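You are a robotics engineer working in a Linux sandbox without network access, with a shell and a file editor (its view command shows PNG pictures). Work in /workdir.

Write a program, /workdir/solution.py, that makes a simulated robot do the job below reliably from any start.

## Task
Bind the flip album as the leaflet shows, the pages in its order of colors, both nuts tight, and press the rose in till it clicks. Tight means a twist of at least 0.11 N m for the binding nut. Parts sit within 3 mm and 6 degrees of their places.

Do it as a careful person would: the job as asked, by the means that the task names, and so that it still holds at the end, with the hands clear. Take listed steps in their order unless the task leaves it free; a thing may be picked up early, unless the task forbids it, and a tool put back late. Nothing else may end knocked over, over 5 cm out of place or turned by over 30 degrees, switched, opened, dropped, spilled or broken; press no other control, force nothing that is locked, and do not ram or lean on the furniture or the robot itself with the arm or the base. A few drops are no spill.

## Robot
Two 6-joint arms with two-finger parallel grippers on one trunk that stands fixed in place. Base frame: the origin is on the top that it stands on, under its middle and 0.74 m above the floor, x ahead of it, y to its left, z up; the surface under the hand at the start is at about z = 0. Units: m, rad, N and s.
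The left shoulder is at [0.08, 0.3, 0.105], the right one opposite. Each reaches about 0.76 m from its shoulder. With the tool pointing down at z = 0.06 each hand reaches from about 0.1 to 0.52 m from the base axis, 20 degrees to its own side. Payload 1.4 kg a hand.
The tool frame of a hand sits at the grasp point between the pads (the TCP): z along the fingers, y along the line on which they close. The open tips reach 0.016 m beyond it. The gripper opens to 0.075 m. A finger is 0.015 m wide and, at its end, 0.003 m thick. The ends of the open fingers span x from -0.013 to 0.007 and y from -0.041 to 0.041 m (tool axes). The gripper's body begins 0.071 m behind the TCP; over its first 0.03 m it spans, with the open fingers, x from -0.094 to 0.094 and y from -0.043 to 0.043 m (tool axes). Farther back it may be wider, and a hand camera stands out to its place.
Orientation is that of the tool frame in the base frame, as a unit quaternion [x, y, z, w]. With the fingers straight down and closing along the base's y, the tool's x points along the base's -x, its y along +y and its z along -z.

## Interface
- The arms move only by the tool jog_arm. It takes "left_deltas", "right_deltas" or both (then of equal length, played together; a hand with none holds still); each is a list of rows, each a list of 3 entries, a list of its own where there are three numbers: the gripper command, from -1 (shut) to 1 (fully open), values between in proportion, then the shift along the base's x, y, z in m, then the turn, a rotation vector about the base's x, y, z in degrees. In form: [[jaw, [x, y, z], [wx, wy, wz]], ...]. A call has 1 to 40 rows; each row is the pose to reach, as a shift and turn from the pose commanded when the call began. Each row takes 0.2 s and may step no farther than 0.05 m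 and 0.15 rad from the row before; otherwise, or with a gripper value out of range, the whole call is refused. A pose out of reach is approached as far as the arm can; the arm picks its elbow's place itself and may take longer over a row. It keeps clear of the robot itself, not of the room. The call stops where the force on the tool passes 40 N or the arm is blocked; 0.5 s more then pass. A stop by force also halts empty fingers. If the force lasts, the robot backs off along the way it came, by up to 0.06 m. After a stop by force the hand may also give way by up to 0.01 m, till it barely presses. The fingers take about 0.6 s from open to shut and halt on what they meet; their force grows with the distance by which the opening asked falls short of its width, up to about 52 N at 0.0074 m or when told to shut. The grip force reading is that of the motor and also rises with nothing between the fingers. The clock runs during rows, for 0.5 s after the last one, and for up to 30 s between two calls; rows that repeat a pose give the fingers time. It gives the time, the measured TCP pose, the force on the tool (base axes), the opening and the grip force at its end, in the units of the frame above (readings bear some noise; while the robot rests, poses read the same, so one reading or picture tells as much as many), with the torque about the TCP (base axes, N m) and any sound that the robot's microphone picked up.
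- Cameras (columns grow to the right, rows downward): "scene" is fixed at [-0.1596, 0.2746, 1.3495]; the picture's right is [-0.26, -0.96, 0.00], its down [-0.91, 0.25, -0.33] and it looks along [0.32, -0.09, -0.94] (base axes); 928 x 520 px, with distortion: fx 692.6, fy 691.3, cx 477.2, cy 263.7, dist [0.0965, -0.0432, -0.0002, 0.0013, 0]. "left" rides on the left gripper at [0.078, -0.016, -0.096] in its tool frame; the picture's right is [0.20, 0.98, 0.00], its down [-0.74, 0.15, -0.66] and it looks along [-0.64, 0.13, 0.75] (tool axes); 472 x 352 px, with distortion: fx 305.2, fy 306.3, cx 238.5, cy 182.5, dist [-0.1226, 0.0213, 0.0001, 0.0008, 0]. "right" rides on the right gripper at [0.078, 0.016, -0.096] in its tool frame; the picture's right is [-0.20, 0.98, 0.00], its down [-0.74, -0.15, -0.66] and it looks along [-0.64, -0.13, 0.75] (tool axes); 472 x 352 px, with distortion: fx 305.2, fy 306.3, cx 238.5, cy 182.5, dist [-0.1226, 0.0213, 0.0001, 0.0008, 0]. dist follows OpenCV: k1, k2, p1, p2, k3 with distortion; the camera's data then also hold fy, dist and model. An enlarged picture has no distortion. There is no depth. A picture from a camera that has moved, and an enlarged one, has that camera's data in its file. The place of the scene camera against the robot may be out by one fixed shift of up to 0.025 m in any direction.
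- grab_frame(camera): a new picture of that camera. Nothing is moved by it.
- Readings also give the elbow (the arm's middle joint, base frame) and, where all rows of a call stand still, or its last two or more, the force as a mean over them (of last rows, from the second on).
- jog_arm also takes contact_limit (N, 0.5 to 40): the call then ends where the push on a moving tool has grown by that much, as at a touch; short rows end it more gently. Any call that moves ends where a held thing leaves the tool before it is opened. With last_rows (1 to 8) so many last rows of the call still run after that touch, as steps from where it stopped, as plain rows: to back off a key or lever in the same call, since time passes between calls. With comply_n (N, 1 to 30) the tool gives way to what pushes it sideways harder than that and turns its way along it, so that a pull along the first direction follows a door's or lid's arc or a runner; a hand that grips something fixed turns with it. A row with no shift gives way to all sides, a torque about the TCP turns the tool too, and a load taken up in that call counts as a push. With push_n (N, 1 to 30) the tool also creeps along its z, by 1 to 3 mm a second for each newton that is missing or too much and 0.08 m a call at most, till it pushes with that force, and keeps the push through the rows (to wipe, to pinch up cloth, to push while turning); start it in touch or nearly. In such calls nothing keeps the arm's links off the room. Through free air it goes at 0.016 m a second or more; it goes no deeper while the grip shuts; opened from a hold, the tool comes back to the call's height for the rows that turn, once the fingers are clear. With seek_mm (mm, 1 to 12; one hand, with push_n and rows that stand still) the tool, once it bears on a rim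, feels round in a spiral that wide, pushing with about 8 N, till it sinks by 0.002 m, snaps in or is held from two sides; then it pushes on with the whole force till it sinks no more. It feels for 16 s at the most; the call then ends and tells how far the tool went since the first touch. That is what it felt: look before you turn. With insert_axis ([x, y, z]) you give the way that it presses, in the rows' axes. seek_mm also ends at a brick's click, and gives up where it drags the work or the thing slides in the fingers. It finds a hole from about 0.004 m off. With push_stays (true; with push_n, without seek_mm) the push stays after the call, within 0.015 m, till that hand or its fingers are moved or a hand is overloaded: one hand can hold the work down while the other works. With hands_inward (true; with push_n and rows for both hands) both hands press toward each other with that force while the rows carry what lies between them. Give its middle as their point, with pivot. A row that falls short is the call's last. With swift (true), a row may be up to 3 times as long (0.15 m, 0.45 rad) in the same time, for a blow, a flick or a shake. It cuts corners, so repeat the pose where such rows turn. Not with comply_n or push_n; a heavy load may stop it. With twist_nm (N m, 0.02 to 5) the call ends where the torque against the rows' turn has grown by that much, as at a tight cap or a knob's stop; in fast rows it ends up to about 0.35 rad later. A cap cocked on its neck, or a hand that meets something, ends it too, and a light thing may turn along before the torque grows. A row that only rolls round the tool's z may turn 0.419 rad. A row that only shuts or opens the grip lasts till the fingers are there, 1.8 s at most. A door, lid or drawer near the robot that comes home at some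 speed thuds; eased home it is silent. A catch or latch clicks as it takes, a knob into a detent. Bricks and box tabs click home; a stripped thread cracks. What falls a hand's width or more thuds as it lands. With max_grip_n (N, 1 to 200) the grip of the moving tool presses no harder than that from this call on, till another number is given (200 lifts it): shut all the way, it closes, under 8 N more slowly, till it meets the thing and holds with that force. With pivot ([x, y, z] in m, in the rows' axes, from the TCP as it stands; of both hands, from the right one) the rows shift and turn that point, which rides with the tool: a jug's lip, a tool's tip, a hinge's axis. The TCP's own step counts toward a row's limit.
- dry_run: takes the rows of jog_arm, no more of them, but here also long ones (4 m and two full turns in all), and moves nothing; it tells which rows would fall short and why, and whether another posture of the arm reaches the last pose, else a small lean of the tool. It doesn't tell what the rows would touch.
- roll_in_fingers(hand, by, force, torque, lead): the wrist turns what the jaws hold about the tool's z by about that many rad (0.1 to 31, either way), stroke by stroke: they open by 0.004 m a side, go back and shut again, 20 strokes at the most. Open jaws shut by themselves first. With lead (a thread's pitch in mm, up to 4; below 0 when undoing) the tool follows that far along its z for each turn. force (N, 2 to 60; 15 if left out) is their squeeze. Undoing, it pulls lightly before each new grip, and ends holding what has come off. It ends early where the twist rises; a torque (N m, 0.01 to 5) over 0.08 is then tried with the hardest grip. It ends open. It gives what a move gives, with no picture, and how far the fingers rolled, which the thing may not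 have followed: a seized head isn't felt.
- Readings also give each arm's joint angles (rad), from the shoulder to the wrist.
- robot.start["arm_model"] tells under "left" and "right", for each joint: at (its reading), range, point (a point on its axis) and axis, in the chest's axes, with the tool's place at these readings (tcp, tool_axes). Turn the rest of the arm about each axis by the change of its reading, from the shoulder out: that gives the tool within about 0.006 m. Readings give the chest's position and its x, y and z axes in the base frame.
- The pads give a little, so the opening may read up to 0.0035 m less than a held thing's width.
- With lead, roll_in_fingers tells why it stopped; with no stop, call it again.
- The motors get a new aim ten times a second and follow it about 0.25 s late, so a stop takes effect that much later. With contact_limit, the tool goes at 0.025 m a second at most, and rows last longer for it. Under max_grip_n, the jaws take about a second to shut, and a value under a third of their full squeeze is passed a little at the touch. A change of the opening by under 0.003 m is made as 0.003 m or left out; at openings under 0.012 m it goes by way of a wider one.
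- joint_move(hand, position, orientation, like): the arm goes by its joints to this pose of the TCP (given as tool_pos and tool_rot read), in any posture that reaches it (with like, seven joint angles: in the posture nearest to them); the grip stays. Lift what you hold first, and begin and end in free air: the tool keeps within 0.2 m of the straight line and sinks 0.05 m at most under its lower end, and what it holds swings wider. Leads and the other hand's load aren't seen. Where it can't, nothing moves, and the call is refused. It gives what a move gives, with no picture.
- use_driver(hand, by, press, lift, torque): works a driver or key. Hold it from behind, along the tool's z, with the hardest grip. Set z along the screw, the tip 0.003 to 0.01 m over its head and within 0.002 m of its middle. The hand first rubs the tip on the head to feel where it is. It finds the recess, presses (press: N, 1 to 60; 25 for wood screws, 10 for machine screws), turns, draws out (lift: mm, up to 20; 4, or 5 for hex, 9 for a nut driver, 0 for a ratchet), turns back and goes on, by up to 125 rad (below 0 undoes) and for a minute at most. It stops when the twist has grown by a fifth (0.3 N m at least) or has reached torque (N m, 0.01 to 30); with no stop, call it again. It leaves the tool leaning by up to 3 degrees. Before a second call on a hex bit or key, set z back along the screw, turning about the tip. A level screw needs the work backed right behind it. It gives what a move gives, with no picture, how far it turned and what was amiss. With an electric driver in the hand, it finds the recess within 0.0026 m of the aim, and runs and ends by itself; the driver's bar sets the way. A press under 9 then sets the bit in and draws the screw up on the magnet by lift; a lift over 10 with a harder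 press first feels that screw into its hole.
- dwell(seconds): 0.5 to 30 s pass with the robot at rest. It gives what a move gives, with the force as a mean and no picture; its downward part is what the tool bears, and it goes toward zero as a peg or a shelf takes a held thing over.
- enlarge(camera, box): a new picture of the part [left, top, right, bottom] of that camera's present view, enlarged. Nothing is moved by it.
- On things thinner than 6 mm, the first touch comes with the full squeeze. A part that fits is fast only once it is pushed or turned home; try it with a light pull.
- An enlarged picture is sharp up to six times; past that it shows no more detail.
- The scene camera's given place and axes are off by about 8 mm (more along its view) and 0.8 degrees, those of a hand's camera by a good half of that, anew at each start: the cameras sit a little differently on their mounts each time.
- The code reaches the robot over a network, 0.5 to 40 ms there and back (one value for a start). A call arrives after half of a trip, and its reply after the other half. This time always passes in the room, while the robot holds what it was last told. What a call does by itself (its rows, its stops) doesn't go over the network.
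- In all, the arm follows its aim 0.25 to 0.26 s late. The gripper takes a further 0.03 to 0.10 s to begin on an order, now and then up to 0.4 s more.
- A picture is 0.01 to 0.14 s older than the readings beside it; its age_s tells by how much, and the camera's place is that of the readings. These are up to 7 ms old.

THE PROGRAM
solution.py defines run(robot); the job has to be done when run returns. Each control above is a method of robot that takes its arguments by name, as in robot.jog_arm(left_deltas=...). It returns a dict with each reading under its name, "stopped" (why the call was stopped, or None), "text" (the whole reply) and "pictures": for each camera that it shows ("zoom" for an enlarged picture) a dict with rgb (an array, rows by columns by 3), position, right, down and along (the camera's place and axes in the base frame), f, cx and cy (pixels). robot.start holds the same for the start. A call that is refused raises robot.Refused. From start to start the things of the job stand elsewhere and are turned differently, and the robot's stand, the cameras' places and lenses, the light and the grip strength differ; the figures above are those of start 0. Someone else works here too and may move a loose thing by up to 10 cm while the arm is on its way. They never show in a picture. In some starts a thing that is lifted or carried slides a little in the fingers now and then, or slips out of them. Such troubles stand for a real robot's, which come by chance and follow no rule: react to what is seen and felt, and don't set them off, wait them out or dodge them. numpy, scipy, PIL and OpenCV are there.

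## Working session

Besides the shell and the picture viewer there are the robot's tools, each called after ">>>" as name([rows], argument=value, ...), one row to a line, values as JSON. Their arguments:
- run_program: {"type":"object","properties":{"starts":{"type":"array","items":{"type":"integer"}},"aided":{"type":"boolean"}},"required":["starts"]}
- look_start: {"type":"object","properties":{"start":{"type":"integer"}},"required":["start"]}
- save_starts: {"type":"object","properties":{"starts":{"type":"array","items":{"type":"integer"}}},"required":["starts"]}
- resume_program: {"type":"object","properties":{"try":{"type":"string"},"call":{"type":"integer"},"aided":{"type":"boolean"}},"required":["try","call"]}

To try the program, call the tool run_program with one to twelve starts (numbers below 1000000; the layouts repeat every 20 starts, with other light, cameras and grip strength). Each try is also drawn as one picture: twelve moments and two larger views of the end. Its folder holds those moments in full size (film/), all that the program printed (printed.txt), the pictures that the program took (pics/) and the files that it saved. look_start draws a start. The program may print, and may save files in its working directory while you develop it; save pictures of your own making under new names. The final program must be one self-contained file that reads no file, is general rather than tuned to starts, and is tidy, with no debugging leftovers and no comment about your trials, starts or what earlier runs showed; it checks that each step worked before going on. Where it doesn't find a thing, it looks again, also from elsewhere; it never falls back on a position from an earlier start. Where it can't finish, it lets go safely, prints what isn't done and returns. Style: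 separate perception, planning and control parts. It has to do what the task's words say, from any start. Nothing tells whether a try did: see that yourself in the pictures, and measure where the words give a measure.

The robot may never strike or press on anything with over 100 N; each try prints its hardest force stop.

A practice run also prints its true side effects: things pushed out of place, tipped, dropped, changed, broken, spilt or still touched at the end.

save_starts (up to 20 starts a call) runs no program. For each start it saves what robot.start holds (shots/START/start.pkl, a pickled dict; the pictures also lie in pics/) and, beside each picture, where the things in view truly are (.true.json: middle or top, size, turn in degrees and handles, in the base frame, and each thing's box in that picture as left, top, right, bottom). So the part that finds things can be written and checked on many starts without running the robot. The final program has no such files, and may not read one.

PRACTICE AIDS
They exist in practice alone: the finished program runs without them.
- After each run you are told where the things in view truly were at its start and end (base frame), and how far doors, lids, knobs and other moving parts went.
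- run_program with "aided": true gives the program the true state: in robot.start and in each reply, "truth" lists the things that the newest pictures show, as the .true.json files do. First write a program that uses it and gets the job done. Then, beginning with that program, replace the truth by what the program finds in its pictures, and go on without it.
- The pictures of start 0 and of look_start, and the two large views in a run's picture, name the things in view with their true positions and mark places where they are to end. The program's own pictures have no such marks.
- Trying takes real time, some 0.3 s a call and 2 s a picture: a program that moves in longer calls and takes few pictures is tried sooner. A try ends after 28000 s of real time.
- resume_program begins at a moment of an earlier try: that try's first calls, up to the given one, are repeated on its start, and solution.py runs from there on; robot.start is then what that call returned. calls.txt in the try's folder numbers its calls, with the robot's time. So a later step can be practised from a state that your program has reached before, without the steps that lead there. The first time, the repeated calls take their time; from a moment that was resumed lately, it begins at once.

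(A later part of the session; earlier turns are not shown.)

```bash
cd /workdir; cat src/f_plan.py; cat dev/load.py dev/hooks.py
```

```text
# ---------------------------------------------------------------------------------------------- planning

SAFE_HEIGHT = 75 * MM


class Obstacles:
    """Boxes that the hand keeps clear of, each given by a pose and its two far corners in that frame."""

    def __init__(self, boxes):
        self.frames = np.array([inverse(place) for place, _, _ in boxes])
        low, high = (np.array([box[index] for box in boxes], float) for index in (1, 2))
        self.middles, self.halves = (low + high) / 2, (high - low) / 2

    def clearance(self, points):
        local = np.einsum("bij,nj->bni", self.frames[:, :3, :3], points) + self.frames[:, None, :3, 3]
        outside = np.abs(local - self.middles[:, None]) - self.halves[:, None]
        return float((np.linalg.norm(np.maximum(outside, 0), axis=2) + np.minimum(outside.max(2), 0)).min())


def joint_line(chain, start, goal, step=0.1):
    count = int(max(np.abs(goal - start).max() / step, length(chain.hand(goal)[:3, 3] - chain.hand(start)[:3, 3]) / 0.03))
    return list(np.linspace(start, goal, count + 2)[1:])


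def straight_line(chain, start, goal, step, lever=0.1):
    """Joint angles along a straight line from the joint angles start to the pose goal."""
    first = chain.hand(start)
    count = int(max(length(goal[:3, 3] - first[:3, 3]) / step, length(turn_vector(goal[:3, :3] @ first[:3, :3].T)) / 0.08)) + 1
    path = [start]
    for index in range(1, count + 1):
        path.append(chain.nearest(between(first, goal, index / count), path[-1], lever, spare=0.015)[0])
    return path[1:]


def climb(chain, joints, points, height, outward=0.0):
    """The way up till all points are above a height. Where the arm ends, the hand leans."""
    path = []
    for _ in range(3):
        hand = chain.hand(joints)
        missing = height - lowest(hand, points)
        if missing < 3 * MM:
            break
        way = EZ + turn(EZ * chain.bearing(hand[:3, 3])) @ EX * outward
        path += straight_line(chain, joints, shifted(hand, way * missing), 15 * MM, lever=0.02)
        joints = path[-1]
    return path


def roll_about(chain, joints, axis, angle, sink):
    """Joint angles that turn the hand, a little lower, clockwise about the vertical through a point of its own frame."""
    hand, path = raised(chain.hand(joints), -sink), [joints]
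    point = apply(hand, axis)
    for part in np.linspace(0, angle, int(angle / 0.13) + 2)[1:]:
        rotation = turn(-EZ * part)
        path.append(chain.nearest(pose(rotation, point - rotation @ point) @ hand, path[-1], spare=0.015)[0])
    return path[1:]


def routes(chain, start, goal, points, obstacles, height=SAFE_HEIGHT):
    """Ways up, across and down, the best first. points are those of the hand and its load in the tool's frame."""
    def room(path):
        hands = [chain.hand(joints) for joints in path]
        return min(min(lowest(hand, points) - height + 20 * MM, obstacles.clearance(apply(hand, points))) for hand in hands)

    def way_out(joints, extra, wide):
        hand = chain.hand(joints)
        close = wide and chain.radius(hand[:3, 3]) < 0.2
        path = [joints] + climb(chain, joints, points, height + extra, 0.7 * close)
        if close:
            hand = chain.hand(path[-1])
            path += straight_line(chain, path[-1], pose(hand[:3, :3], chain.around(0.22, chain.bearing(hand[:3, 3]), hand[2, 3])), 20 * MM)
        return path

    tight = []
    for wide, extra in itertools.product((False, True), (0, 20 * MM, 45 * MM)):
        up, down = way_out(start, extra, wide), way_out(goal, extra, wide)
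        middle = (up[-1] + down[-1]) / 2
        over = chain.nearest(pose(chain.hand(middle)[:3, :3], chain.around(0.27, middle[0] * chain.axes[0, 2], 0.13)), middle, 0.02)[0]
        for across in (joint_line(chain, up[-1], down[-1]),
                       joint_line(chain, up[-1], over) + joint_line(chain, over, down[-1])):
            path, free = up[1:] + across + down[-2::-1], room(across)
            if min(map(chain.elbow_room, path)) < min(chain.elbow_room(start) - 2 * MM, 0):
                continue
            if free > 10 * MM:
                yield path
            else:
                tight.append((free, path))
    for _, path in sorted(tight, key=lambda entry: -entry[0]):
        yield path


def viewpoints(chain, mount, target, distance, roll, obstacles):
    """Joint angles at which the camera sees a target clear of the fingers, the best first."""
    bearing, points = chain.bearing(target), hand_points(FULL_OPENING)
    options = [(abs(tilt) + abs(swing) / 2 + penalty, tilt, swing, aside, nearer)
               for tilt in range(-40, 50, 8) for swing in range(-100, 101, 25)
               for aside, nearer, penalty in ((0, 0, 0), (0, 0.04, 25), (-0.45, 0.01, 45), (0.45, 0.01, 45))]
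    for _, tilt, swing, aside, nearer in sorted(options):
        rotation = hand_rotation(bearing, tilt * DEG) @ turn(-EZ * (roll + swing * DEG))
        hand = pose(rotation, target - rotation @ apply(mount, unit(np.array([aside, -0.2, 1])) * (distance - nearer)))
        if lowest(hand, points) > SAFE_HEIGHT and obstacles.clearance(apply(hand, points)) > 15 * MM:
            joints = chain.solve(hand, spare=0.06)
            if joints is not None:
                yield joints


class Grip:
    """A way to hold a part: the hand's pose in the part's frame, the jaw's opening before, and the squeeze.

    The fingers need some room round them, except on the last stretch of their way down, which they may spare.
    """

    def __init__(self, hand, opening, force, cost, room, spare=0.0):
        self.hand, self.opening, self.force, self.cost, self.room, self.spare = hand, opening, force, cost, room, spare

    @property
    def pitch(self):
        """The angle between the fingers and the part's own downward direction."""
        return float(np.arccos(np.clip(-self.hand[2, 2], -1, 1)))


def tips_at(rotation, x, y, z):
    """The hand's pose with the middle of its tips over x, y and their lowest corner at z."""
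    middle = rotation @ (EZ * TIP)
    return pose(rotation, np.array([x, y, z + TIP_HALF_WIDTH * abs(rotation[2, 0])]) - middle)


def floor_under(thing):
    return min(MAT_TOP if thing.bottom > MAT_TOP / 2 else 0.0, thing.bottom)


def board_grips(thing):
    """Grips across a board's long edges. On a rest the tips reach below it; on the table they touch that.

    The album takes no cramped grip, which might stop short of the back cover and pull the pages off.
    """
    if tilt_of(thing.place) > 30 * DEG:
        return []
    board, grips = thing.model, []
    kinds = [(15, 2.5, 0, 0), (8, 1.0, 0, 40)] + [(7, -1.0, 5, 110)] * (not isinstance(thing, Album) or len(thing.layers) == 1)
    for (margin, room, spare, penalty), along in itertools.product(kinds, (0, -14, 14, -28, 28)):
        opening = board.width + margin * MM
        for tilt, heading in itertools.product((0, 8, 14, 20, 26, 32, -8, -16, -28), (0, np.pi)):
            hand = tips_at(hand_rotation(heading, tilt * DEG), along * MM, 0, -3.2 * MM)
            lack = max(floor_under(thing) - 1 * MM - lowest(thing.place @ hand, hand_points(opening)), 0)
            if lack < board.thickness + 2 * MM:
                grips.append(Grip(raised(hand, lack), opening, 12, abs(tilt - 3) + 1.5 * abs(along) + penalty, room * MM, spare * MM))
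    return grips


def turned_grips(thing, chain, view):
    """Grips across a round part's waist. They cost less the more they run along its axis and the freer they land.

    To reach farther, the hand may bank round the axis of a part that lies or leans.
    """
    part, axis, grips = thing.model, thing.place[:3, 2], []
    lean, bearing = np.arctan2(axis[1], axis[0]), chain.bearing(thing.position)
    if abs(axis[2]) < np.cos(10 * DEG):
        attitudes = itertools.product((lean, lean + np.pi), range(-40, 41, 5), (0, 8, -8, 16, -16, 24, -24))
    else:
        attitudes = itertools.product(bearing + np.arange(-120, 121, 15) * DEG, range(-40, 41, 5), (0,))
    for (heading, tilt, bank), (margin, room, penalty) in itertools.product(attitudes, ((14, 1.5, 0), (8, 1.5, 10), (8, -2, 70))):
        rotation, opening = turn(axis * bank * DEG) @ hand_rotation(heading, tilt * DEG), part.width + margin * MM
        hand, points = pose(rotation, thing.position - rotation[:, 2] * (TIP - part.depth)), hand_points(opening)
        lack = max(thing.bottom + 3 * MM - lowest(hand, points), 0)
        if lack < part.depth + 1 * MM:
            hand = shifted(hand, -rotation[:, 2] * lack / abs(rotation[2, 2]))
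            grip = Grip(inverse(thing.place) @ hand, opening, 14, penalty + abs(wrap(heading - bearing)) * 2, room * MM)
            grip.cost += grip.pitch / DEG + 10 * abs(bank)
            if view is not None:
                low = apply(hand, points)
                low = low[(low[:, 2] < thing.bottom + 18 * MM) & ~view.covers(apply(thing.place, part.points), low)]
                grip.cost += 4 * view.clutter(low).sum() if len(low) else 0
            grips.append(grip)
    return grips


def backed_off(hand, distance):
    """A pose on the way in to another: between straight above it and straight behind it."""
    return shifted(hand, unit(EZ - hand[:3, 2]) * distance)


def can_work_at(chain, hand, opening, obstacles, lift=15 * MM, room=2.5 * MM):
    """Joint angles for a pose from which the hand can also rise straight, or None."""
    if obstacles.clearance(apply(hand, hand_points(opening))) < room:
        return None
    joints = chain.solve(hand, spare=0.05)
    if joints is None or chain.nearest(raised(hand, lift), joints, spare=0.04)[1] > 0.3 * MM:
        return None
    return joints


def spots_for(thing, giver, taker, world, keep_off):
    """Level poses on the table, clear of known things, for one arm to put a thing and one to take it; the best first.

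    The mat is best, as things show well on it.
    """
    footprint, obstacles = thing.model.points * (1, 1, 0) + EZ * 5 * MM, world.obstacles(thing)
    spots = []
    for x, y in itertools.product(np.arange(0.08, 0.42, 0.02), np.arange(-0.14, 0.62, 0.02)):
        point = np.array([x, y, 0])
        floor = MAT_TOP * (world.depth_on_mat(point) > 0)
        strain = max(giver.radius(point) - 0.38, 0) + max(taker.radius(point) - 0.35, 0) + max(0.24 - length(point), 0)
        if giver.radius(point) > 0.2 and 0.2 < taker.radius(point) < 0.42 and strain < 0.12 and length((point - keep_off)[:2]) > 0.11:
            for yaw in (0, 45, 90, 135) if isinstance(thing, Flat) else (0,):
                spot = flat_pose(x, y, floor, yaw * DEG)
                room = min(obstacles.clearance(apply(spot, footprint)), abs(world.depth_on_mat(point)), 40 * MM)
                if room > 18 * MM:
                    spots.append((length(point - thing.position) / 2 + 3 * strain - 5 * room + 0.15 * (floor == 0), spot))
    return [spot for _, spot in sorted(spots, key=lambda entry: entry[0])]


def ways_to_sweep(thing, chain, obstacles):
    """Level directions in which to sweep a board, the best first.

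    They go down its slope, unless that is so steep that it may jam, to where there is room, and not too close to the arm's base.
    """
    footprint = apply(thing.place, thing.model.points) * (1, 1, 0) + EZ * (MAT_TOP + 4 * MM)

    def merit(way):
        room = np.mean([min(obstacles.clearance(point[None] + way * 40 * MM), 12 * MM) for point in footprint])
        slope, cramp = way @ thing.place[:3, 2], max(0.16 - chain.radius(thing.position + way * 40 * MM), 0)
        return slope < 0.62, room + 60 * MM * slope - cramp / 4

    ways = np.c_[ring(4), np.zeros(4)] @ levelled(thing.place)[:3, :3].T
    return sorted((way for way in ways if way @ thing.place[:3, 2] > -0.2), key=merit, reverse=True)


def sweeps_for(thing, way, obstacles):
    """Strokes of the shut tips that get down behind a board's edge and skim what lies below it, the longest push first."""
    corners = apply(thing.place, thing.model.corners()[4:])
    edge = corners[np.argsort(corners @ way)[:2]].mean(0)
    lines = [edge + np.cross(EZ, way) * aside * MM + np.outer(np.arange(-9, 60, 4) * MM, way) for aside in (0, 5, -5)]

    def skimming(hand):
        for _ in range(40):
            lack = 1 * MM - obstacles.clearance(apply(hand, hand_points(0.0)))
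            if lack <= 0:
                break
            hand = raised(hand, max(lack, 1 * MM))
        return hand

    def push(stroke):
        return np.cumprod([lowest(hand, hand_points(0.0)) < edge[2] - 1 * MM for hand in stroke[2:]]).sum()

    rotations = [hand_rotation(np.arctan2(way[1], way[0]) + side * np.pi / 2, tilt * DEG) for tilt in (0, 15, -15, 30) for side in (1, -1)]
    strokes = [[skimming(tips_at(rotation, x, y, floor_under(thing) + 0.5 * MM)) for x, y, _ in line]
               for line in lines for rotation in rotations]
    return sorted((stroke for stroke in strokes if push(stroke) > 3), key=push, reverse=True)


def ways_to_set_down(thing, grip, spot):
    """Poses of a held thing on a spot, the most upright first."""
    if isinstance(thing, Flat):
        return [spot, spot @ flat_pose(0, 0, 0, np.pi)]
    rotations = [hand_rotation(heading * DEG, tilt * DEG) @ grip.hand[:3, :3].T for tilt in range(-40, 41, 5) for heading in range(0, 360, 30)]
    rotations = [rotation for rotation in rotations if tilt_of(rotation) < max(tilt_of(thing.place) + 3 * DEG, 8 * DEG)]
    return [pose(rotation, (*spot[:2, 3], thing.model.standing(rotation, spot[2, 3]))) for rotation in sorted(rotations, key=tilt_of)]


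class Search:
    """Where a seat may truly be, as offsets from where it is seen. Each miss makes its surroundings less likely.

    The camera is less sure along its heading than across it.
    """

    OFFSETS = np.mgrid[-3.5:3.6:0.25, -3.5:3.6:0.25].reshape(2, -1).T * MM
    PLAY = 0.6 * MM

    def __init__(self, heading, along, across):
        local = self.OFFSETS @ turn(EZ * heading)[:2, :2] / (along, across)
        self.belief = (1 + (local ** 2).sum(1) / 3) ** -2.5

    def nearness(self, offset):
        return np.exp(-0.5 * ((self.OFFSETS - offset[:2]) ** 2).sum(1) / self.PLAY ** 2)

    def best(self):
        return np.r_[max(self.OFFSETS, key=lambda offset: self.belief @ self.nearness(offset)), 0]

    def miss(self, offset):
        self.belief = self.belief * (1 - 0.85 * self.nearness(offset))


def album_site(world, chain):
    """On the mat between the page rests, with the spine away from the arm."""
    pages = np.mean([thing.position for thing in world.things if thing.name in PAGE_ORDER + ("front",)], 0)
    spacers = np.mean([thing.position for thing in world.named("spacer")], 0)
    site = pages + unit(pages - spacers) * 68 * MM
    return flat_pose(site[0], site[1], MAT_TOP, chain.bearing(site) - np.pi / 2)


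import glob, pickle, sys, os, json, time
sys.path.insert(0,'/workdir/dev')
from mont import mont
_src=''.join(open(f).read() for f in sorted(glob.glob('/workdir/src/[a-y]_*.py')))
open('/tmp/_src.py','w').write(_src)
exec(compile(_src,'/tmp/_src.py','exec'))
np.set_printoptions(suppress=True,linewidth=200,precision=2)
cv2.setNumThreads(1)
def draw(view,fits,z=2,gamma=1.0):
    im=cv2.resize((255*(view.rgb[...,::-1]/255.)**gamma).astype(np.uint8),None,fx=z,fy=z,interpolation=cv2.INTER_CUBIC)
    for c in cv2.findContours(view.hidden,cv2.RETR_LIST,cv2.CHAIN_APPROX_SIMPLE)[0]: cv2.polylines(im,[c*z],True,(255,128,0),1)
    for f in fits:
        m=f.matches;P=view.pixels(apply(f.seen,m.points))
        for p,t,w,g,e in zip(P,m.targets,m.weights,f.good,m.expected):
            if e: cv2.circle(im,tuple((((t if g else p)+.5)*z-.5).round().astype(int)),1,(0,255,0) if g else (0,0,255),-1)
    return im
def truth_of(k):
    out=[]
    for f in sorted(glob.glob('/workdir/shots/%d/pics/*.true.json'%(k%20))):
        d=json.load(open(f));d=d if isinstance(d,list) else d['things']
        for t in d:
            if not any(t['name']==u['name'] and t['centre']==u['centre'] for u in out): out.append(t)
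    return out
class Replay:
    def __init__(s,D): s.start=D['start'];s.pic=None
    def grab_frame(s,camera): return {'pictures':{camera:s.pic}}
def replay(run):
    D=pickle.load(open(run+'/out.pkl','rb'));rb=Replay(D);arms={s:Arm(rb,s) for s in('left','right')};views=[]
    for o in D['out']:
        a=arms[o['side']];a.note(o['last']);rb.pic=o['pic'];v=a.look();v.tag=o['tag'];v.arm=a;views.append(v)
    return D,arms,views
def calibrated(run):
    from cal1 import layout
    D,arms,views=replay(run);C=pickle.load(open(run+'/cal.pkl','rb'))
    for s,a in arms.items():
        a.mount=C[s][0];a.chain.adopt(C[s][1])
        for v in views:
            if v.arm is a: a.update(v)
    if 'G' not in C:
        lay=dict(layout(D['truth']));F=[f for v in views[:10] for f in find_boards(v,['yellow','purple','green','front','blue'])]
        A=np.array([complex(*lay[f.model.name][:2,3]) for f in F]);B=np.array([complex(*f.world[:2,3]) for f in F]);z=((B-B.mean())*np.conj(A-A.mean())).sum();z/=abs(z);t=B.mean()-z*A.mean()
        C['G']=flat_pose(t.real,t.imag,0,np.angle(z));C['boards']=[(n,C['G']@W) for n,W in layout(D['truth'])];pickle.dump(C,open(run+'/cal.pkl','wb'))
    D['G']=C['G'];D['boards']=C['boards']
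    return D,arms,views
def recorded(run,call):
    L=pickle.load(open(run+'/record.pkl','rb'))
    files=sorted(glob.glob(run+'/pics/*_left.png')+glob.glob(run+'/pics/*_right.png')+glob.glob(run+'/pics/*_zoom.png'),key=lambda f:int(os.path.basename(f).split('_')[0]))[-len(L):]
    r,f=[(r,f) for r,f in zip(L,files) if r['call']<=call][-1]
    pic=json.load(open(f[:-3]+'json'));pic['rgb']=cv2.imread(f)[...,::-1]
    v=View(pic,r['camera']);v.joints,v.opening=r['joints'],r['opening'];v.hide_fingers(r['mount']);v.rec=r
    return v
def kept(run):
    out=[]
    for r in pickle.load(open(run+'/record.pkl','rb')):
        if r.get('jpg') is None: continue
        f,c,d=r['lens'];C=r['camera']
        v=View(dict(rgb=cv2.imdecode(r['jpg'],1),f=f[0],fy=f[1],cx=c[0],cy=c[1],dist=d,right=C[:3,0],down=C[:3,1],along=C[:3,2],position=C[:3,3]),C)
        v.joints,v.opening=r['joints'],r['opening'];v.hide_fingers(r['mount']);v.rec=r;out.append(v)
    return out
def all_views(run):
    L=pickle.load(open(run+'/record.pkl','rb'))
    files=sorted(glob.glob(run+'/pics/*_left.png')+glob.glob(run+'/pics/*_right.png')+glob.glob(run+'/pics/*_zoom.png'),key=lambda f:int(os.path.basename(f).split('_')[0]))[-len(L):]
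    return list(zip(L,files))
def view_of(r,f,like=None):
    pic=json.load(open(f[:-3]+'json'));pic['rgb']=cv2.imread(f)[...,::-1]
    v=View(pic,r['camera']);v.joints,v.opening=r['joints'],r['opening'];v.rec=r
    if like is not None:
        ch=chain_of(r['side'],like['errors']);v.camera=ch.hand(v.joints)@like['mount']
    v.hide_fingers((like or r)['mount']);return v
_START=[None]
def chain_of(side,errors=None):
    if _START[0] is None: _START[0]=pickle.load(open('/workdir/shots/0/start.pkl','rb'))
    ch=CalibratedChain(_START[0],side)
    if errors is not None: ch.adopt(errors)
    return ch
def load_state(path):
    import types,weakref
    m=types.ModuleType('sol');m.__dict__.update(globals());sys.modules['sol']=m
    d=dict(BOARDS);d.update(NUT=NUT,ROSE=ROSE)
    class U(pickle.Unpickler):
        def persistent_load(s,k): return {'robot':None,'weak':weakref.WeakSet(),'none':None,**d}[k]
    return U(open(path,'rb')).load()
def balanced(run):
    L=all_views(run)
    g={s:white_balance([view_of(r,f) for r,f in L if r['side']==s and r['call']<62 and 'zoom' not in f]) for s in('left','right')}
    def get(call):
        r,f=[(r,f) for r,f in L if r['call']<=call][-1];v=view_of(r,f);v.image=v.rgb*g[r['side']];return v
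    get.gains=g
    return get
def state_before(run,c):
    return load_state(max((p for p in glob.glob(run+'/state_*.pkl') if int(p.split('_')[-1][:-4])<=c),key=lambda p:int(p.split('_')[-1][:-4])))
_load_state=load_state
def load_state(path):
    class Old: pass
    prop=World.fixed;del World.fixed
    try: job=_load_state(path)
    finally: World.fixed=prop
    W=job.lookout.world
    if 'fixed' in W.__dict__:
        W.furniture=[b for b in W.__dict__.pop('fixed') if b[2][1]!=-0.42];W.wall=min(W.mat[1,3]-.62,NEAREST_WALL)
        for a in job.arms: a.chain.wall=a.chain.plain.wall=W.wall
    return job
import pickle, traceback, time, os
LOG=open('log.txt','w');PICS=[0]
def fmt(x):
    if isinstance(x,np.ndarray):
        if x.shape==(6,) and getattr(fmt,'pose',True) and np.abs(x[:3]).max()<.05: return '(%.1f %.1f %.1f | %.1f %.1f %.1f)'%(*x[:3]*1e3,*x[3:]/DEG)
        return '['+' '.join('%.4g'%round(v,4 if np.abs(x).max()<.7 else 1) for v in x.ravel())+']'
    if isinstance(x,(float,np.floating)): return '%.4g'%x
    return str(x)
def say(*a):
    LOG.write('c%d '%CALLS[0]+' '.join(fmt(x) for x in a)+'\n');LOG.flush()
JOB=[None];CALLS=[0];KEEP=[False];RECORD=[];JOGS=[]
class Spy:
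    def __init__(s,robot): s._r=robot;s.start=robot.start;s.Refused=robot.Refused;s.truth={}
    def __getattr__(s,name):
        f=getattr(s._r,name)
        def g(**k):
            r=f(**k);CALLS[0]+=1
            if name=='dry_run':
                if 'every row is in reach' not in r['text']: say('   dry',r['text'][:330].replace('\n',' '))
                return r
            if name not in('grab_frame','enlarge'): JOGS.append((CALLS[0],name,k,{a:b for a,b in r.items() if a not in('pictures','truth','text')}))
            extra={a:b for a,b in r.items() if a not in s.start and a not in('taken','truth') and 'times;' not in a and 'allow' not in a and 'mean' not in a}
            if r['stopped'] or extra: say('!!',name,r['stopped'],str(extra)[:400])
            if 'truth' in r and r.get('pictures'): s.truth=r['truth']
            return r
        return g
_look=Arm.adopt
def look(self,v):
    v=_look(self,v);v.call=CALLS[0];RECORD.append(dict(call=CALLS[0],jpg=cv2.imencode('.png',v.rgb)[1] if KEEP[0] else None,lens=(v.focal,v.centre,v.dist),side=self.side,joints=v.joints,opening=v.opening,camera=v.camera,mount=self.mount,errors=self.chain.errors,held=self.held,fits=[],truth=self.robot.truth));v.record=RECORD[-1];return v
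Arm.adopt=look
_fit=Thing.fit
def fit(self,view,*a,**k):
    f=_fit(self,view,*a,**k);m=f.matches
    view.record['fits'].append(dict(name=type(self).__name__+':'+self.model.name,px=view.pixels(apply(f.seen,m.points)),good=f.good,expected=m.expected,seen=f.seen,start=a[0],share=f.share,hidden=None));return f
Thing.fit=fit
_ft=fit_turned
def fit_turned(view,part,point,known=()):
    f=_ft(view,part,point,known);m=f.matches
    view.record['fits'].append(dict(name=part.name,px=view.pixels(apply(f.seen,m.points)),good=f.good,expected=m.expected,seen=f.seen,start=point,share=f.share,hidden=None));return f
def guarded(robot,body):
    job=JOB[0]=Job(Spy(robot))
    try: body(job)
    except Exception:
        t=traceback.format_exc();say(t);print(t[-300:])
    pickle.dump(RECORD,open('record.pkl','wb'));pickle.dump(({a:b for a,b in robot.start.items() if a not in('pictures','truth')},JOGS),open('jogs.pkl','wb'))
    return job
import sys,types,io,base64,zlib
_m=types.ModuleType('sol');sys.modules['sol']=_m
for _k,_v in list(globals().items()):
    if isinstance(_v,type) and _v.__module__ in('<run_path>','__main__','builtins') and _k[0].isupper():
        try: _v.__module__='sol';setattr(_m,_k,_v)
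        except TypeError: pass
def _models():
    d=dict(BOARDS);d.update({k:globals()[k] for k in('NUT','ROSE') if k in globals()});return d
class _P(pickle.Pickler):
    def persistent_id(s,o):
        if isinstance(o,Spy): return 'robot'
        if isinstance(o,weakref.WeakSet): return 'weak'
        if isinstance(o,(View,Fit)): return 'none'
        for k,v in _models().items():
            if o is v: return k
class _U(pickle.Unpickler):
    def persistent_load(s,k): return {'robot':s.spy,'weak':weakref.WeakSet(),'none':None,**_models()}[k]
def checkpoint(tag=''):
    with open('state_%d.pkl'%CALLS[0],'wb') as f: _P(f).dump(JOB[0])
    say('== checkpoint',tag)
def resumed(robot,path,body):
    spy=Spy(robot);u=_U(open(path,'rb'));u.spy=spy;job=JOB[0]=u.load();CALLS[0]=int(path.split('_')[-1][:-4])
    try: body(job)
    except Exception:
        t=traceback.format_exc();say(t);print(t[-200:])
    pickle.dump(RECORD,open('record.pkl','wb'));pickle.dump(({a:b for a,b in robot.start.items() if a not in('pictures','truth')},JOGS),open('jogs.pkl','wb'))
    return job
def nut_truth(r):
    B=[t for t in r.truth if t['name']=='back cover']
    if not B: return ''
    B=B[0];s='album %s %d t%d'%(B['centre'][:2],B['yaw'],B['tilt'])
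    for t in sorted(r.truth,key=lambda t:-t['centre'][0]):
        if t['name'] in('binding nut','paper rose') and t['foot_top_z'][0]>.04:
            d=turn(-EZ*B['yaw']*DEG)@(np.array(t['centre'])-B['centre'])*1e3
            s+=' | %s (%.0f %.0f) z%.0f rel %d t%d'%(t['name'][-4:],d[0],d[1],t['foot_top_z'][0]*1e3,(t['yaw']-B['yaw'])%360,t['tilt'])
    return s
def noted(view,f):
    m=f.matches;view.record['fits'].append(dict(name='post',px=view.pixels(apply(f.seen,m.points)),good=f.good,expected=m.expected,seen=f.seen,start=None,share=f.share,hidden=None));return ''
```

```bash
cd /workdir; sed -n 1,110p src/c_view.py; ls runs | tail -30
```

```text
# -------------------------------------------------------------------------------------------- perception

# Hue with its spread in degrees, least and greatest saturation, least chroma.
COLOURS = {"red": (350, 24, 0.22, 2, 0.07), "yellow": (49, 11, 0.40, 2, 0.16), "green": (110, 38, 0.20, 2, 0.08),
           "blue": (213, 16, 0.29, 2, 0.13), "purple": (275, 26, 0.22, 2, 0.08), "wood": (32, 11, 0.32, 2, 0.11),
           "brass": (46, 19, 0.34, 2, 0.08), "leaf": (100, 42, 0.20, 2, 0.02), "paper": (34, 22, 0.12, 0.52, 0.012)}
FINGER_TINT = np.array([1.076, 1.0, 0.931])


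def hue_saturation_value(colours):
    hsv = cv2.cvtColor(np.asarray(colours, np.float32).reshape(1, -1, 3) / 255, cv2.COLOR_RGB2HSV)
    return np.moveaxis(hsv.reshape(np.shape(colours)), -1, 0)


def ramp(values, middle, width):
    return np.clip((values - middle) / width + 0.5, 0, 1)


def colour_score(colours, name):
    h, s, v = hue_saturation_value(colours)
    if name == "hole":
        return ramp(-v, -0.68 * np.median(v[colour_score(colours, "brass") >= min(0.5, colour_score(colours, "brass").max())]), 0.1)
    hue, spread, least, greatest, chroma = COLOURS[name]
    off, shade = np.abs((h - hue + 180) % 360 - 180), np.maximum(1 - v / 0.4, 0)
    return (ramp(-off, -spread, 0.6 * spread) * ramp(s, least, 0.1) * ramp(-s, -greatest - 0.25 * shade, 0.1)
            * ramp(s * v, chroma, 0.6 * chroma))


class View:
    """One picture with its lens, the camera's pose in the world and a mask of what the hand hides."""

    def __init__(self, picture, camera=None):
        self.rgb = np.ascontiguousarray(picture["rgb"])
        self.image = self.rgb.astype(np.float32)
        self.height, self.width = self.rgb.shape[:2]
        self.focal = np.array([picture["f"], picture.get("fy", picture["f"])], float)
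        self.centre = np.array([picture["cx"], picture["cy"]], float)
        self.dist = np.array(picture.get("dist", np.zeros(5)), float)
        axes = nearest_rotation(np.array([picture["right"], picture["down"], picture["along"]], float).T)
        self.reported = pose(axes, picture["position"])
        self.camera = self.reported if camera is None else camera
        self.hidden = np.zeros((self.height, self.width), np.uint8)
        self.joints, self.opening = None, FULL_OPENING

    def pixels(self, points):
        """Projects points given in the camera's frame."""
        depth = np.maximum(points[..., 2], 1e-3)
        x, y = points[..., 0] / depth, points[..., 1] / depth
        k1, k2, p1, p2, k3 = self.dist
        r2 = np.minimum(x * x + y * y, 1.6)
        gain = 1 + r2 * (k1 + r2 * (k2 + r2 * k3))
        bent = np.stack([x * gain + 2 * p1 * x * y + p2 * (r2 + 2 * x * x),
                         y * gain + p1 * (r2 + 2 * y * y) + 2 * p2 * x * y], -1)
        return bent * self.focal + self.centre

    def project(self, points):
        return self.pixels(apply(inverse(self.camera), points))

    def rays(self, pixels):
        """Unit rays in the camera's frame."""
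        lens = np.array([[self.focal[0], 0, self.centre[0]], [0, self.focal[1], self.centre[1]], [0, 0, 1]])
        flat = cv2.undistortPoints(np.asarray(pixels, float).reshape(-1, 1, 2), lens, self.dist)[:, 0]
        return unit(np.c_[flat, np.ones(len(flat))])

    def on_plane(self, pixels, z):
        rays = self.rays(pixels) @ self.camera[:3, :3].T
        return self.camera[:3, 3] + rays * ((z - self.camera[2, 3]) / np.minimum(rays[:, 2], -1e-3))[:, None]

    def sample(self, pixels, image=None):
        image = self.image if image is None else image
        grid = pixels.reshape(len(pixels), -1, 2).astype(np.float32)
        values = cv2.remap(image, grid[..., 0], grid[..., 1], cv2.INTER_LINEAR, borderMode=cv2.BORDER_REPLICATE)
        return values.reshape(pixels.shape[:-1] + image.shape[2:])

    def shows(self, pixels, border=4, hidden=None):
        hidden = self.hidden if hidden is None else hidden
        u, v = pixels[..., 0], pixels[..., 1]
        inside = (u > border) & (u < self.width - 1 - border) & (v > border) & (v < self.height - 1 - border)
        return inside & (hidden[np.clip(v, 0, self.height - 1).astype(int), np.clip(u, 0, self.width - 1).astype(int)] == 0)

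    def hide(self, points, margin=3, mask=None):
        """Masks the convex hull of points given in the camera's frame."""
        mask = self.hidden if mask is None else mask
        hull = cv2.convexHull(np.clip(self.pixels(points), -4000, 4000).round().astype(np.int32))
        cv2.fillConvexPoly(mask, hull, 1)
        cv2.polylines(mask, [hull], True, 1, 2 * margin + 1)

    def covers(self, body, points):
        """Which of the points lie in the picture within the outline of a body, given by points of its own."""
        hull = cv2.convexHull(self.project(body).astype(np.float32))
        return np.array([cv2.pointPolygonTest(hull, tuple(pixel), True) > -2 for pixel in self.project(points)])

    def clutter(self, points):
        """For each point: 0 where the picture shows bare table or mat behind it, 1 where it shows something coloured."""
        pixels = self.project(points)
        _, saturation, value = hue_saturation_value(self.sample(pixels[:, None])[:, 0])
        return np.where(self.shows(pixels), ramp(saturation, 0.38, 0.1) * ramp(saturation * value, 0.07, 0.04), 0.4)

    def is_bare(self, points):
        """Whether the picture shows one plain surface at all these points."""
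        pixels = self.project(points)
        brightness = self.sample(pixels[:, None])[:, 0].mean(1)
        return self.shows(pixels).all() and self.clutter(points).max() < 0.5 and brightness.max() < 1.7 * brightness.min()

    def hide_fingers(self, mount):
        self.hidden[:] = 0
        pieces = [on_finger(section_corners(FINGER_SECTIONS[index:index + 2]), side, self.opening)
                  for index in range(len(FINGER_SECTIONS) - 1) for side in (-1, 1)]
        for piece in pieces + [PALM]:
            self.hide(apply(inverse(mount), piece))
073_start204
073_start205
073_start206
073_start207
073_start208
073_start209
073_start210
073_start211
074_start212
074_start213
074_start214
074_start215
074_start216
074_start217
074_start218
074_start219
074_start320
074_start324
074_start329
074_start334
075_start324
075_start340
075_start344
075_start346
075_start349
075_start351
075_start354
075_start355
075_start358
075_start364
```

```bash
cd /workdir; cat src/i_handle.py
```

```text
# ----------------------------------------------------------------------------------------------- handling

HELD_PRIOR = pose_information(4 * MM, 0.7 * MM, 3 * MM, 2 * DEG, 8 * DEG, 1.5 * DEG)
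JUST_GRIPPED_PRIOR = pose_information(3 * MM, 0.7 * MM, 0.6 * MM, 2 * DEG, 4 * DEG, 1.5 * DEG)
CARRY_HEIGHT = 55 * MM


class Setback(Exception):
    """A part has slipped, or what it was meant for is not as expected."""


class Handler:
    """Picks things up, carries them and puts them down."""

    def __init__(self, lookout, keep_off):
        self.lookout, self.world, self.keep_off = lookout, lookout.world, keep_off
        self.left = lookout.arms[0]

    def reaches(self, arm, hand, opening, *left_out, **limits):
        joints = can_work_at(arm.chain, hand, opening, self.world.obstacles(*left_out), **limits)
        return joints is not None and self.lookout.may_stand_at(arm, joints)

    def choose_grip(self, arm, thing, suits, view=None, skip=0):
        """The cheapest grip that the arm can take and that suits what comes next, or None."""
        if arm.chain.radius(thing.position) > 0.66:
            return None
        grips, lift = (board_grips(thing), 15 * MM) if isinstance(thing, Flat) else (turned_grips(thing, arm.chain, view), 30 * MM)
        good = (grip for grip in sorted(grips, key=lambda grip: grip.cost)
                if self.reaches(arm, raised(thing.place @ grip.hand, grip.spare), grip.opening, thing, lift=lift, room=grip.room)
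                and suits(grip))
        first = list(itertools.islice(good, skip + 1))
        return first[-1] if first else None

    def approach(self, arm, thing, grip):
        """Goes above a thing and looks at it; gives the picture if it lies as thought, else finds it anew."""
        hand, before = thing.place @ grip.hand, thing.place
        above = arm.chain.nearest(backed_off(hand, 70 * MM if isinstance(thing, Album) else 45 * MM), arm.chain.solve(hand), lever=0.02)[0]
        self.lookout.make_room_for(arm)
        arm.jaw = max(grip.opening, 50 * MM) if isinstance(thing, Round) else grip.opening
        if not arm.travel(above, hand_points(arm.jaw), self.world.obstacles()):
            return None
        view = arm.look()
        if not (self.lookout.sight(arm, thing, view) or self.lookout.spot(arm, thing, view)):
            self.lookout.locate(thing)
            return None
        turned = length(before[:3, 2] - thing.place[:3, 2]) / 3 if isinstance(thing, Round) else gap_between(before, thing.place) * 12
        return view if length(before[:3, 3] - thing.position) < 8 * MM and turned < 0.1 else None

    def pick(self, arm, thing, suits):
        """Takes a thing with a grip that suits what comes next and lifts it a little; gives the grip, or None."""
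        for attempt in range(7):
            grip = self.choose_grip(arm, thing, suits, skip=attempt // 2)
            if grip is None:
                return None
            view = self.approach(arm, thing, grip)
            grip = view and self.choose_grip(arm, thing, suits, view, skip=attempt // 2)
            if not grip:
                continue
            hand, arm.jaw = thing.place @ grip.hand, grip.opening
            if length(turn_vector(hand[:3, :3] @ arm.hand[:3, :3].T)) > 12 * DEG and not self.approach(arm, thing, grip):
                continue
            if self.grasp(arm, thing, grip, shifted(hand, thing.position - (hand @ inverse(grip.hand))[:3, 3])):
                return grip
            self.let_go(arm, grip.opening)
        return None

    def grasp(self, arm, thing, grip, hand):
        arm.jaw = grip.opening
        if not arm.settle(raised(hand, 20 * MM if isinstance(thing, Round) else 12 * MM), 1.5 * MM, stages=1):
            return False
        arm.lower(arm.hand[2, 3] - hand[2, 3], overtravel=1.5 * MM)
        arm.set_jaw(0, grip.force)
        say("grip", thing.name, grip.cost, arm.opening, arm.reply[arm.side + "_grip_force"], pose_vector(inverse(hand) @ arm.hand))
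        self.lookout.calibration.disturb()
        arm.held = inverse(arm.hand) @ thing.place
        arm.held[1, 3] = inverse(grip.hand)[1, 3]
        if isinstance(thing, Round):
            axis = arm.held[:3, 2]
            arm.held[:3, :3] = turn(np.cross(axis, unit(axis * (1, 0, 1)))) @ arm.held[:3, :3]
        prior = JUST_GRIPPED_PRIOR if isinstance(thing, Round) else HELD_PRIOR
        if not (arm.holds(thing.model.width) and (self.measure_held(arm, thing, arm.look(), prior) or isinstance(thing, Round))):
            return False
        arm.slide(raised(hand, 15 * MM), step=5 * MM)
        return True

    def let_go(self, arm, opening, rise=25 * MM):
        arm.set_jaw(opening)
        arm.held = None
        arm.slide(raised(arm.hand, rise / 2), step=6 * MM, lever=0.03)
        arm.slide(backed_off(arm.hand, rise / 2), lever=0.03)

    def carry(self, arm, thing, hand, height=CARRY_HEIGHT):
        joints = arm.chain.nearest(hand, arm.chain.seed(hand), lever=0.03)[0]
        points = np.vstack([hand_points(thing.model.width), apply(arm.held, thing.model.points)])
        if not (arm.holds(thing.model.width) and arm.travel(joints, points, self.world.obstacles(thing), height)):
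            raise Setback

    def measure_held(self, arm, thing, view, prior=HELD_PRIOR):
        """Updates how a thing sits in the fingers; tells whether the picture shows it there."""
        if isinstance(thing, Round):
            view = arm.look_closely(view, (arm.hand @ arm.held)[:3, 3], CLOSE_UP)
        fits = []
        for reaches in ((5, 3, 2), (16, 12, 8, 5, 3, 2)):
            fits.append(thing.fit(view, inverse(arm.mount) @ arm.held, reaches, information=prior))
            say("held", fits[-1].share, fits[-1].count, pose_vector(inverse(arm.held) @ arm.mount @ fits[-1].seen))
            if fits[-1].share > 0.7:
                break
        fit = max(fits, key=lambda fit: fit.share)
        if fit.share < 0.5 or fit.count < 18:
            return False
        held = arm.mount @ fit.seen
        if thing.model is ROSE:
            # A ragged outline tells little about the distance, which is therefore left to the prior.
            sight, axes = held[:3, 3] - arm.mount[:3, 3], arm.held[:3, :3]
            weights = axes @ (prior.diagonal()[:3] * (1, 0, 1) * (sight @ axes))
            held = shifted(held, -sight * ((held - arm.held)[:3, 3] @ weights) / (sight @ weights))
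            say("   moved", pose_vector(inverse(arm.held) @ held))
        arm.held = held
        return True

    def check_held(self, arm, thing, strictly=True):
        """Gives a picture of a held thing, and measures that. Strictly, the picture has to show it."""
        view = arm.look()
        if not (arm.holds(thing.model.width) and (self.measure_held(arm, thing, view) or not strictly)):
            raise Setback
        return view

    def put(self, arm, thing, place, grip):
        """Sets a held thing down. Where the floor is higher than thought, the arm's give takes that up."""
        self.carry(arm, thing, raised(place @ grip.hand, 20 * MM), height=45 * MM)
        self.measure_held(arm, thing, arm.look())
        arm.ease_to(raised(place @ grip.hand, 10 * MM), stages=1)
        floor = lowest(place, thing.model.points)
        arm.lower(min(lowest(arm.hand @ arm.held, thing.model.points) - floor,
                      lowest(arm.hand, hand_points(grip.opening)) - min(floor, MAT_TOP) + 1 * MM), overtravel=1 * MM)
        thing.place = arm.hand @ arm.held if isinstance(thing, Round) else place
        self.let_go(arm, grip.opening)

    def attempt(self, arm, thing, suits, deliver):
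        """Picks a thing up and delivers it; tells whether there was a grip for that.

        After a setback the thing goes back where it came from, or is looked for if it has left the hand.
        """
        grip = self.pick(arm, thing, suits)
        if grip is None:
            return False
        origin = thing.place
        for step in (lambda: deliver(grip), lambda: self.put(arm, thing, origin, grip)):
            try:
                step()
                return True
            except Setback:
                say("SETBACK", thing.name, arm.opening, (arm.hand @ arm.held)[:3, 3])
                arm.set_jaw(0)
                if not arm.holds(thing.model.width):
                    break
                arm.slide(raised(arm.hand, max(CARRY_HEIGHT + 15 * MM - lowest(arm.hand @ arm.held, thing.model.points), 0)), 5 * MM)
        else:
            arm.touch_down()
        thing.place, thing.lost = arm.hand @ arm.held, True
        self.let_go(arm, grip.opening, 10 * MM)
        return True

    def free_spot(self, arm, thing):
        """A place on the table that this arm and the left one reach and that is seen to be bare."""
        spots = spots_for(thing, arm.chain, self.left.chain, self.world, self.keep_off)
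        low, high = thing.model.bounds[:, :2] + np.array([[-12], [12]]) * MM
        footprint = np.array([(x, y, 3 * MM) for x in np.arange(low[0], high[0], 5 * MM) for y in np.arange(low[1], high[1], 5 * MM)])
        for _ in range(5):
            view = self.lookout.look_at(arm, spots[0][:3, 3]) if spots else None
            for spot in spots if view else []:
                if view.is_bare(apply(spot, footprint)):
                    return spot
            spots = [spot for spot in spots if length(spot[:3, 3] - spots[0][:3, 3]) > 50 * MM]
        raise Unfinished(f"no room to set the {thing.name} down")

    def shift(self, thing):
        """Moves a thing to where the left arm gets at it well, as far upright as one move can; False without a grip."""
        options = [(self.choose_grip(arm, thing, lambda grip: True), arm) for arm in self.lookout.arms]
        for _, arm in sorted((option for option in options if option[0]), key=lambda option: option[0].cost):
            spot = self.free_spot(arm, thing)

            def way(grip):
                return next((place for place in ways_to_set_down(thing, grip, spot)
                             if self.reaches(arm, place @ grip.hand, grip.opening, thing, lift=25 * MM, room=5 * MM)), None)

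            def deliver(grip):
                place = way(grip)
                say("rearrange", thing.name, arm.side, place[:3, 3], grip.pitch / DEG, tilt_of(place) / DEG)
                self.put(arm, thing, place, grip)

            if self.attempt(arm, thing, lambda grip: way(grip) is not None, deliver):
                self.lookout.locate(thing)
                return True
        return False

    def sweep(self, stroke):
        """Leads the left hand's shut fingers through a row of poses; tells whether they got there."""
        arm = self.left
        above = arm.chain.nearest(raised(stroke[0], 15 * MM), arm.chain.solve(stroke[0]))[0]
        self.lookout.make_room_for(arm)
        arm.jaw = 0.0
        if not arm.travel(above, hand_points(0.0), self.world.obstacles()):
            return False
        arm.settle(raised(stroke[0], 10 * MM), 1.5 * MM, stages=1)
        arm.lower(arm.hand[2, 3] - stroke[0][2, 3], overtravel=1 * MM)
        say("sweep from", stroke[0][:3, 3], pose_vector(inverse(stroke[0]) @ arm.hand), [round(hand[2, 3] * 1e3) for hand in stroke])
        path = [arm.goal]
        for hand in stroke[1:]:
            path += straight_line(arm.chain, path[-1], hand, 4.5 * MM)
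        arm.follow(path[1:], free=False)
        say("swept", stroke[-1][:3, 3], arm.force, pose_vector(inverse(stroke[-1]) @ arm.hand), arm.reply["stopped"])
        arm.slide(raised(arm.hand, 25 * MM), lever=0.03)
        return True

    def sweep_aside(self, thing):
        """Sweeps a board off what it leans on or lies close to; tells whether it moved."""
        before, obstacles = thing.position, self.world.obstacles(thing)
        for way in ways_to_sweep(thing, self.left.chain, obstacles)[:3]:
            stroke = next((hands for hands in sweeps_for(thing, way, obstacles)
                           if all(self.reaches(self.left, hand, 0.0, thing, room=0) for hand in hands[::8] + hands[-1:])), None)
            if stroke is not None and self.sweep(stroke):
                self.lookout.locate(thing)
                if length(thing.position - before) > 10 * MM:
                    return True
        return False

    def rearrange(self, thing):
        """Shifts a thing. Where the fingers find no room, it is swept free or a neighbour is shifted instead."""
        moves = [self.shift] + [self.sweep_aside] * isinstance(thing, Flat)
        leans = abs(thing.place[2, 1]) > np.sin(10 * DEG)
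        if any(move(thing) for move in (moves[::-1] if leans else moves)):
            return
        if not any(self.shift(neighbour) for neighbour in self.world.neighbours(thing, 35 * MM)):
            raise Unfinished(f"no way to take hold of the {thing.name}")
        self.lookout.locate(thing)

    def bring(self, thing, suits, deliver, is_done, prepare=lambda: None):
        """Has the left arm deliver a thing, as often as it takes till it is seen to be in its place."""
        for _ in range(10):
            if thing.lost:
                self.lookout.locate(thing)
            prepare()
            if not self.attempt(self.left, thing, suits, deliver):
                self.rearrange(thing)
            elif is_done():
                return
        raise Unfinished(f"the {thing.name} does not get to its place")
```

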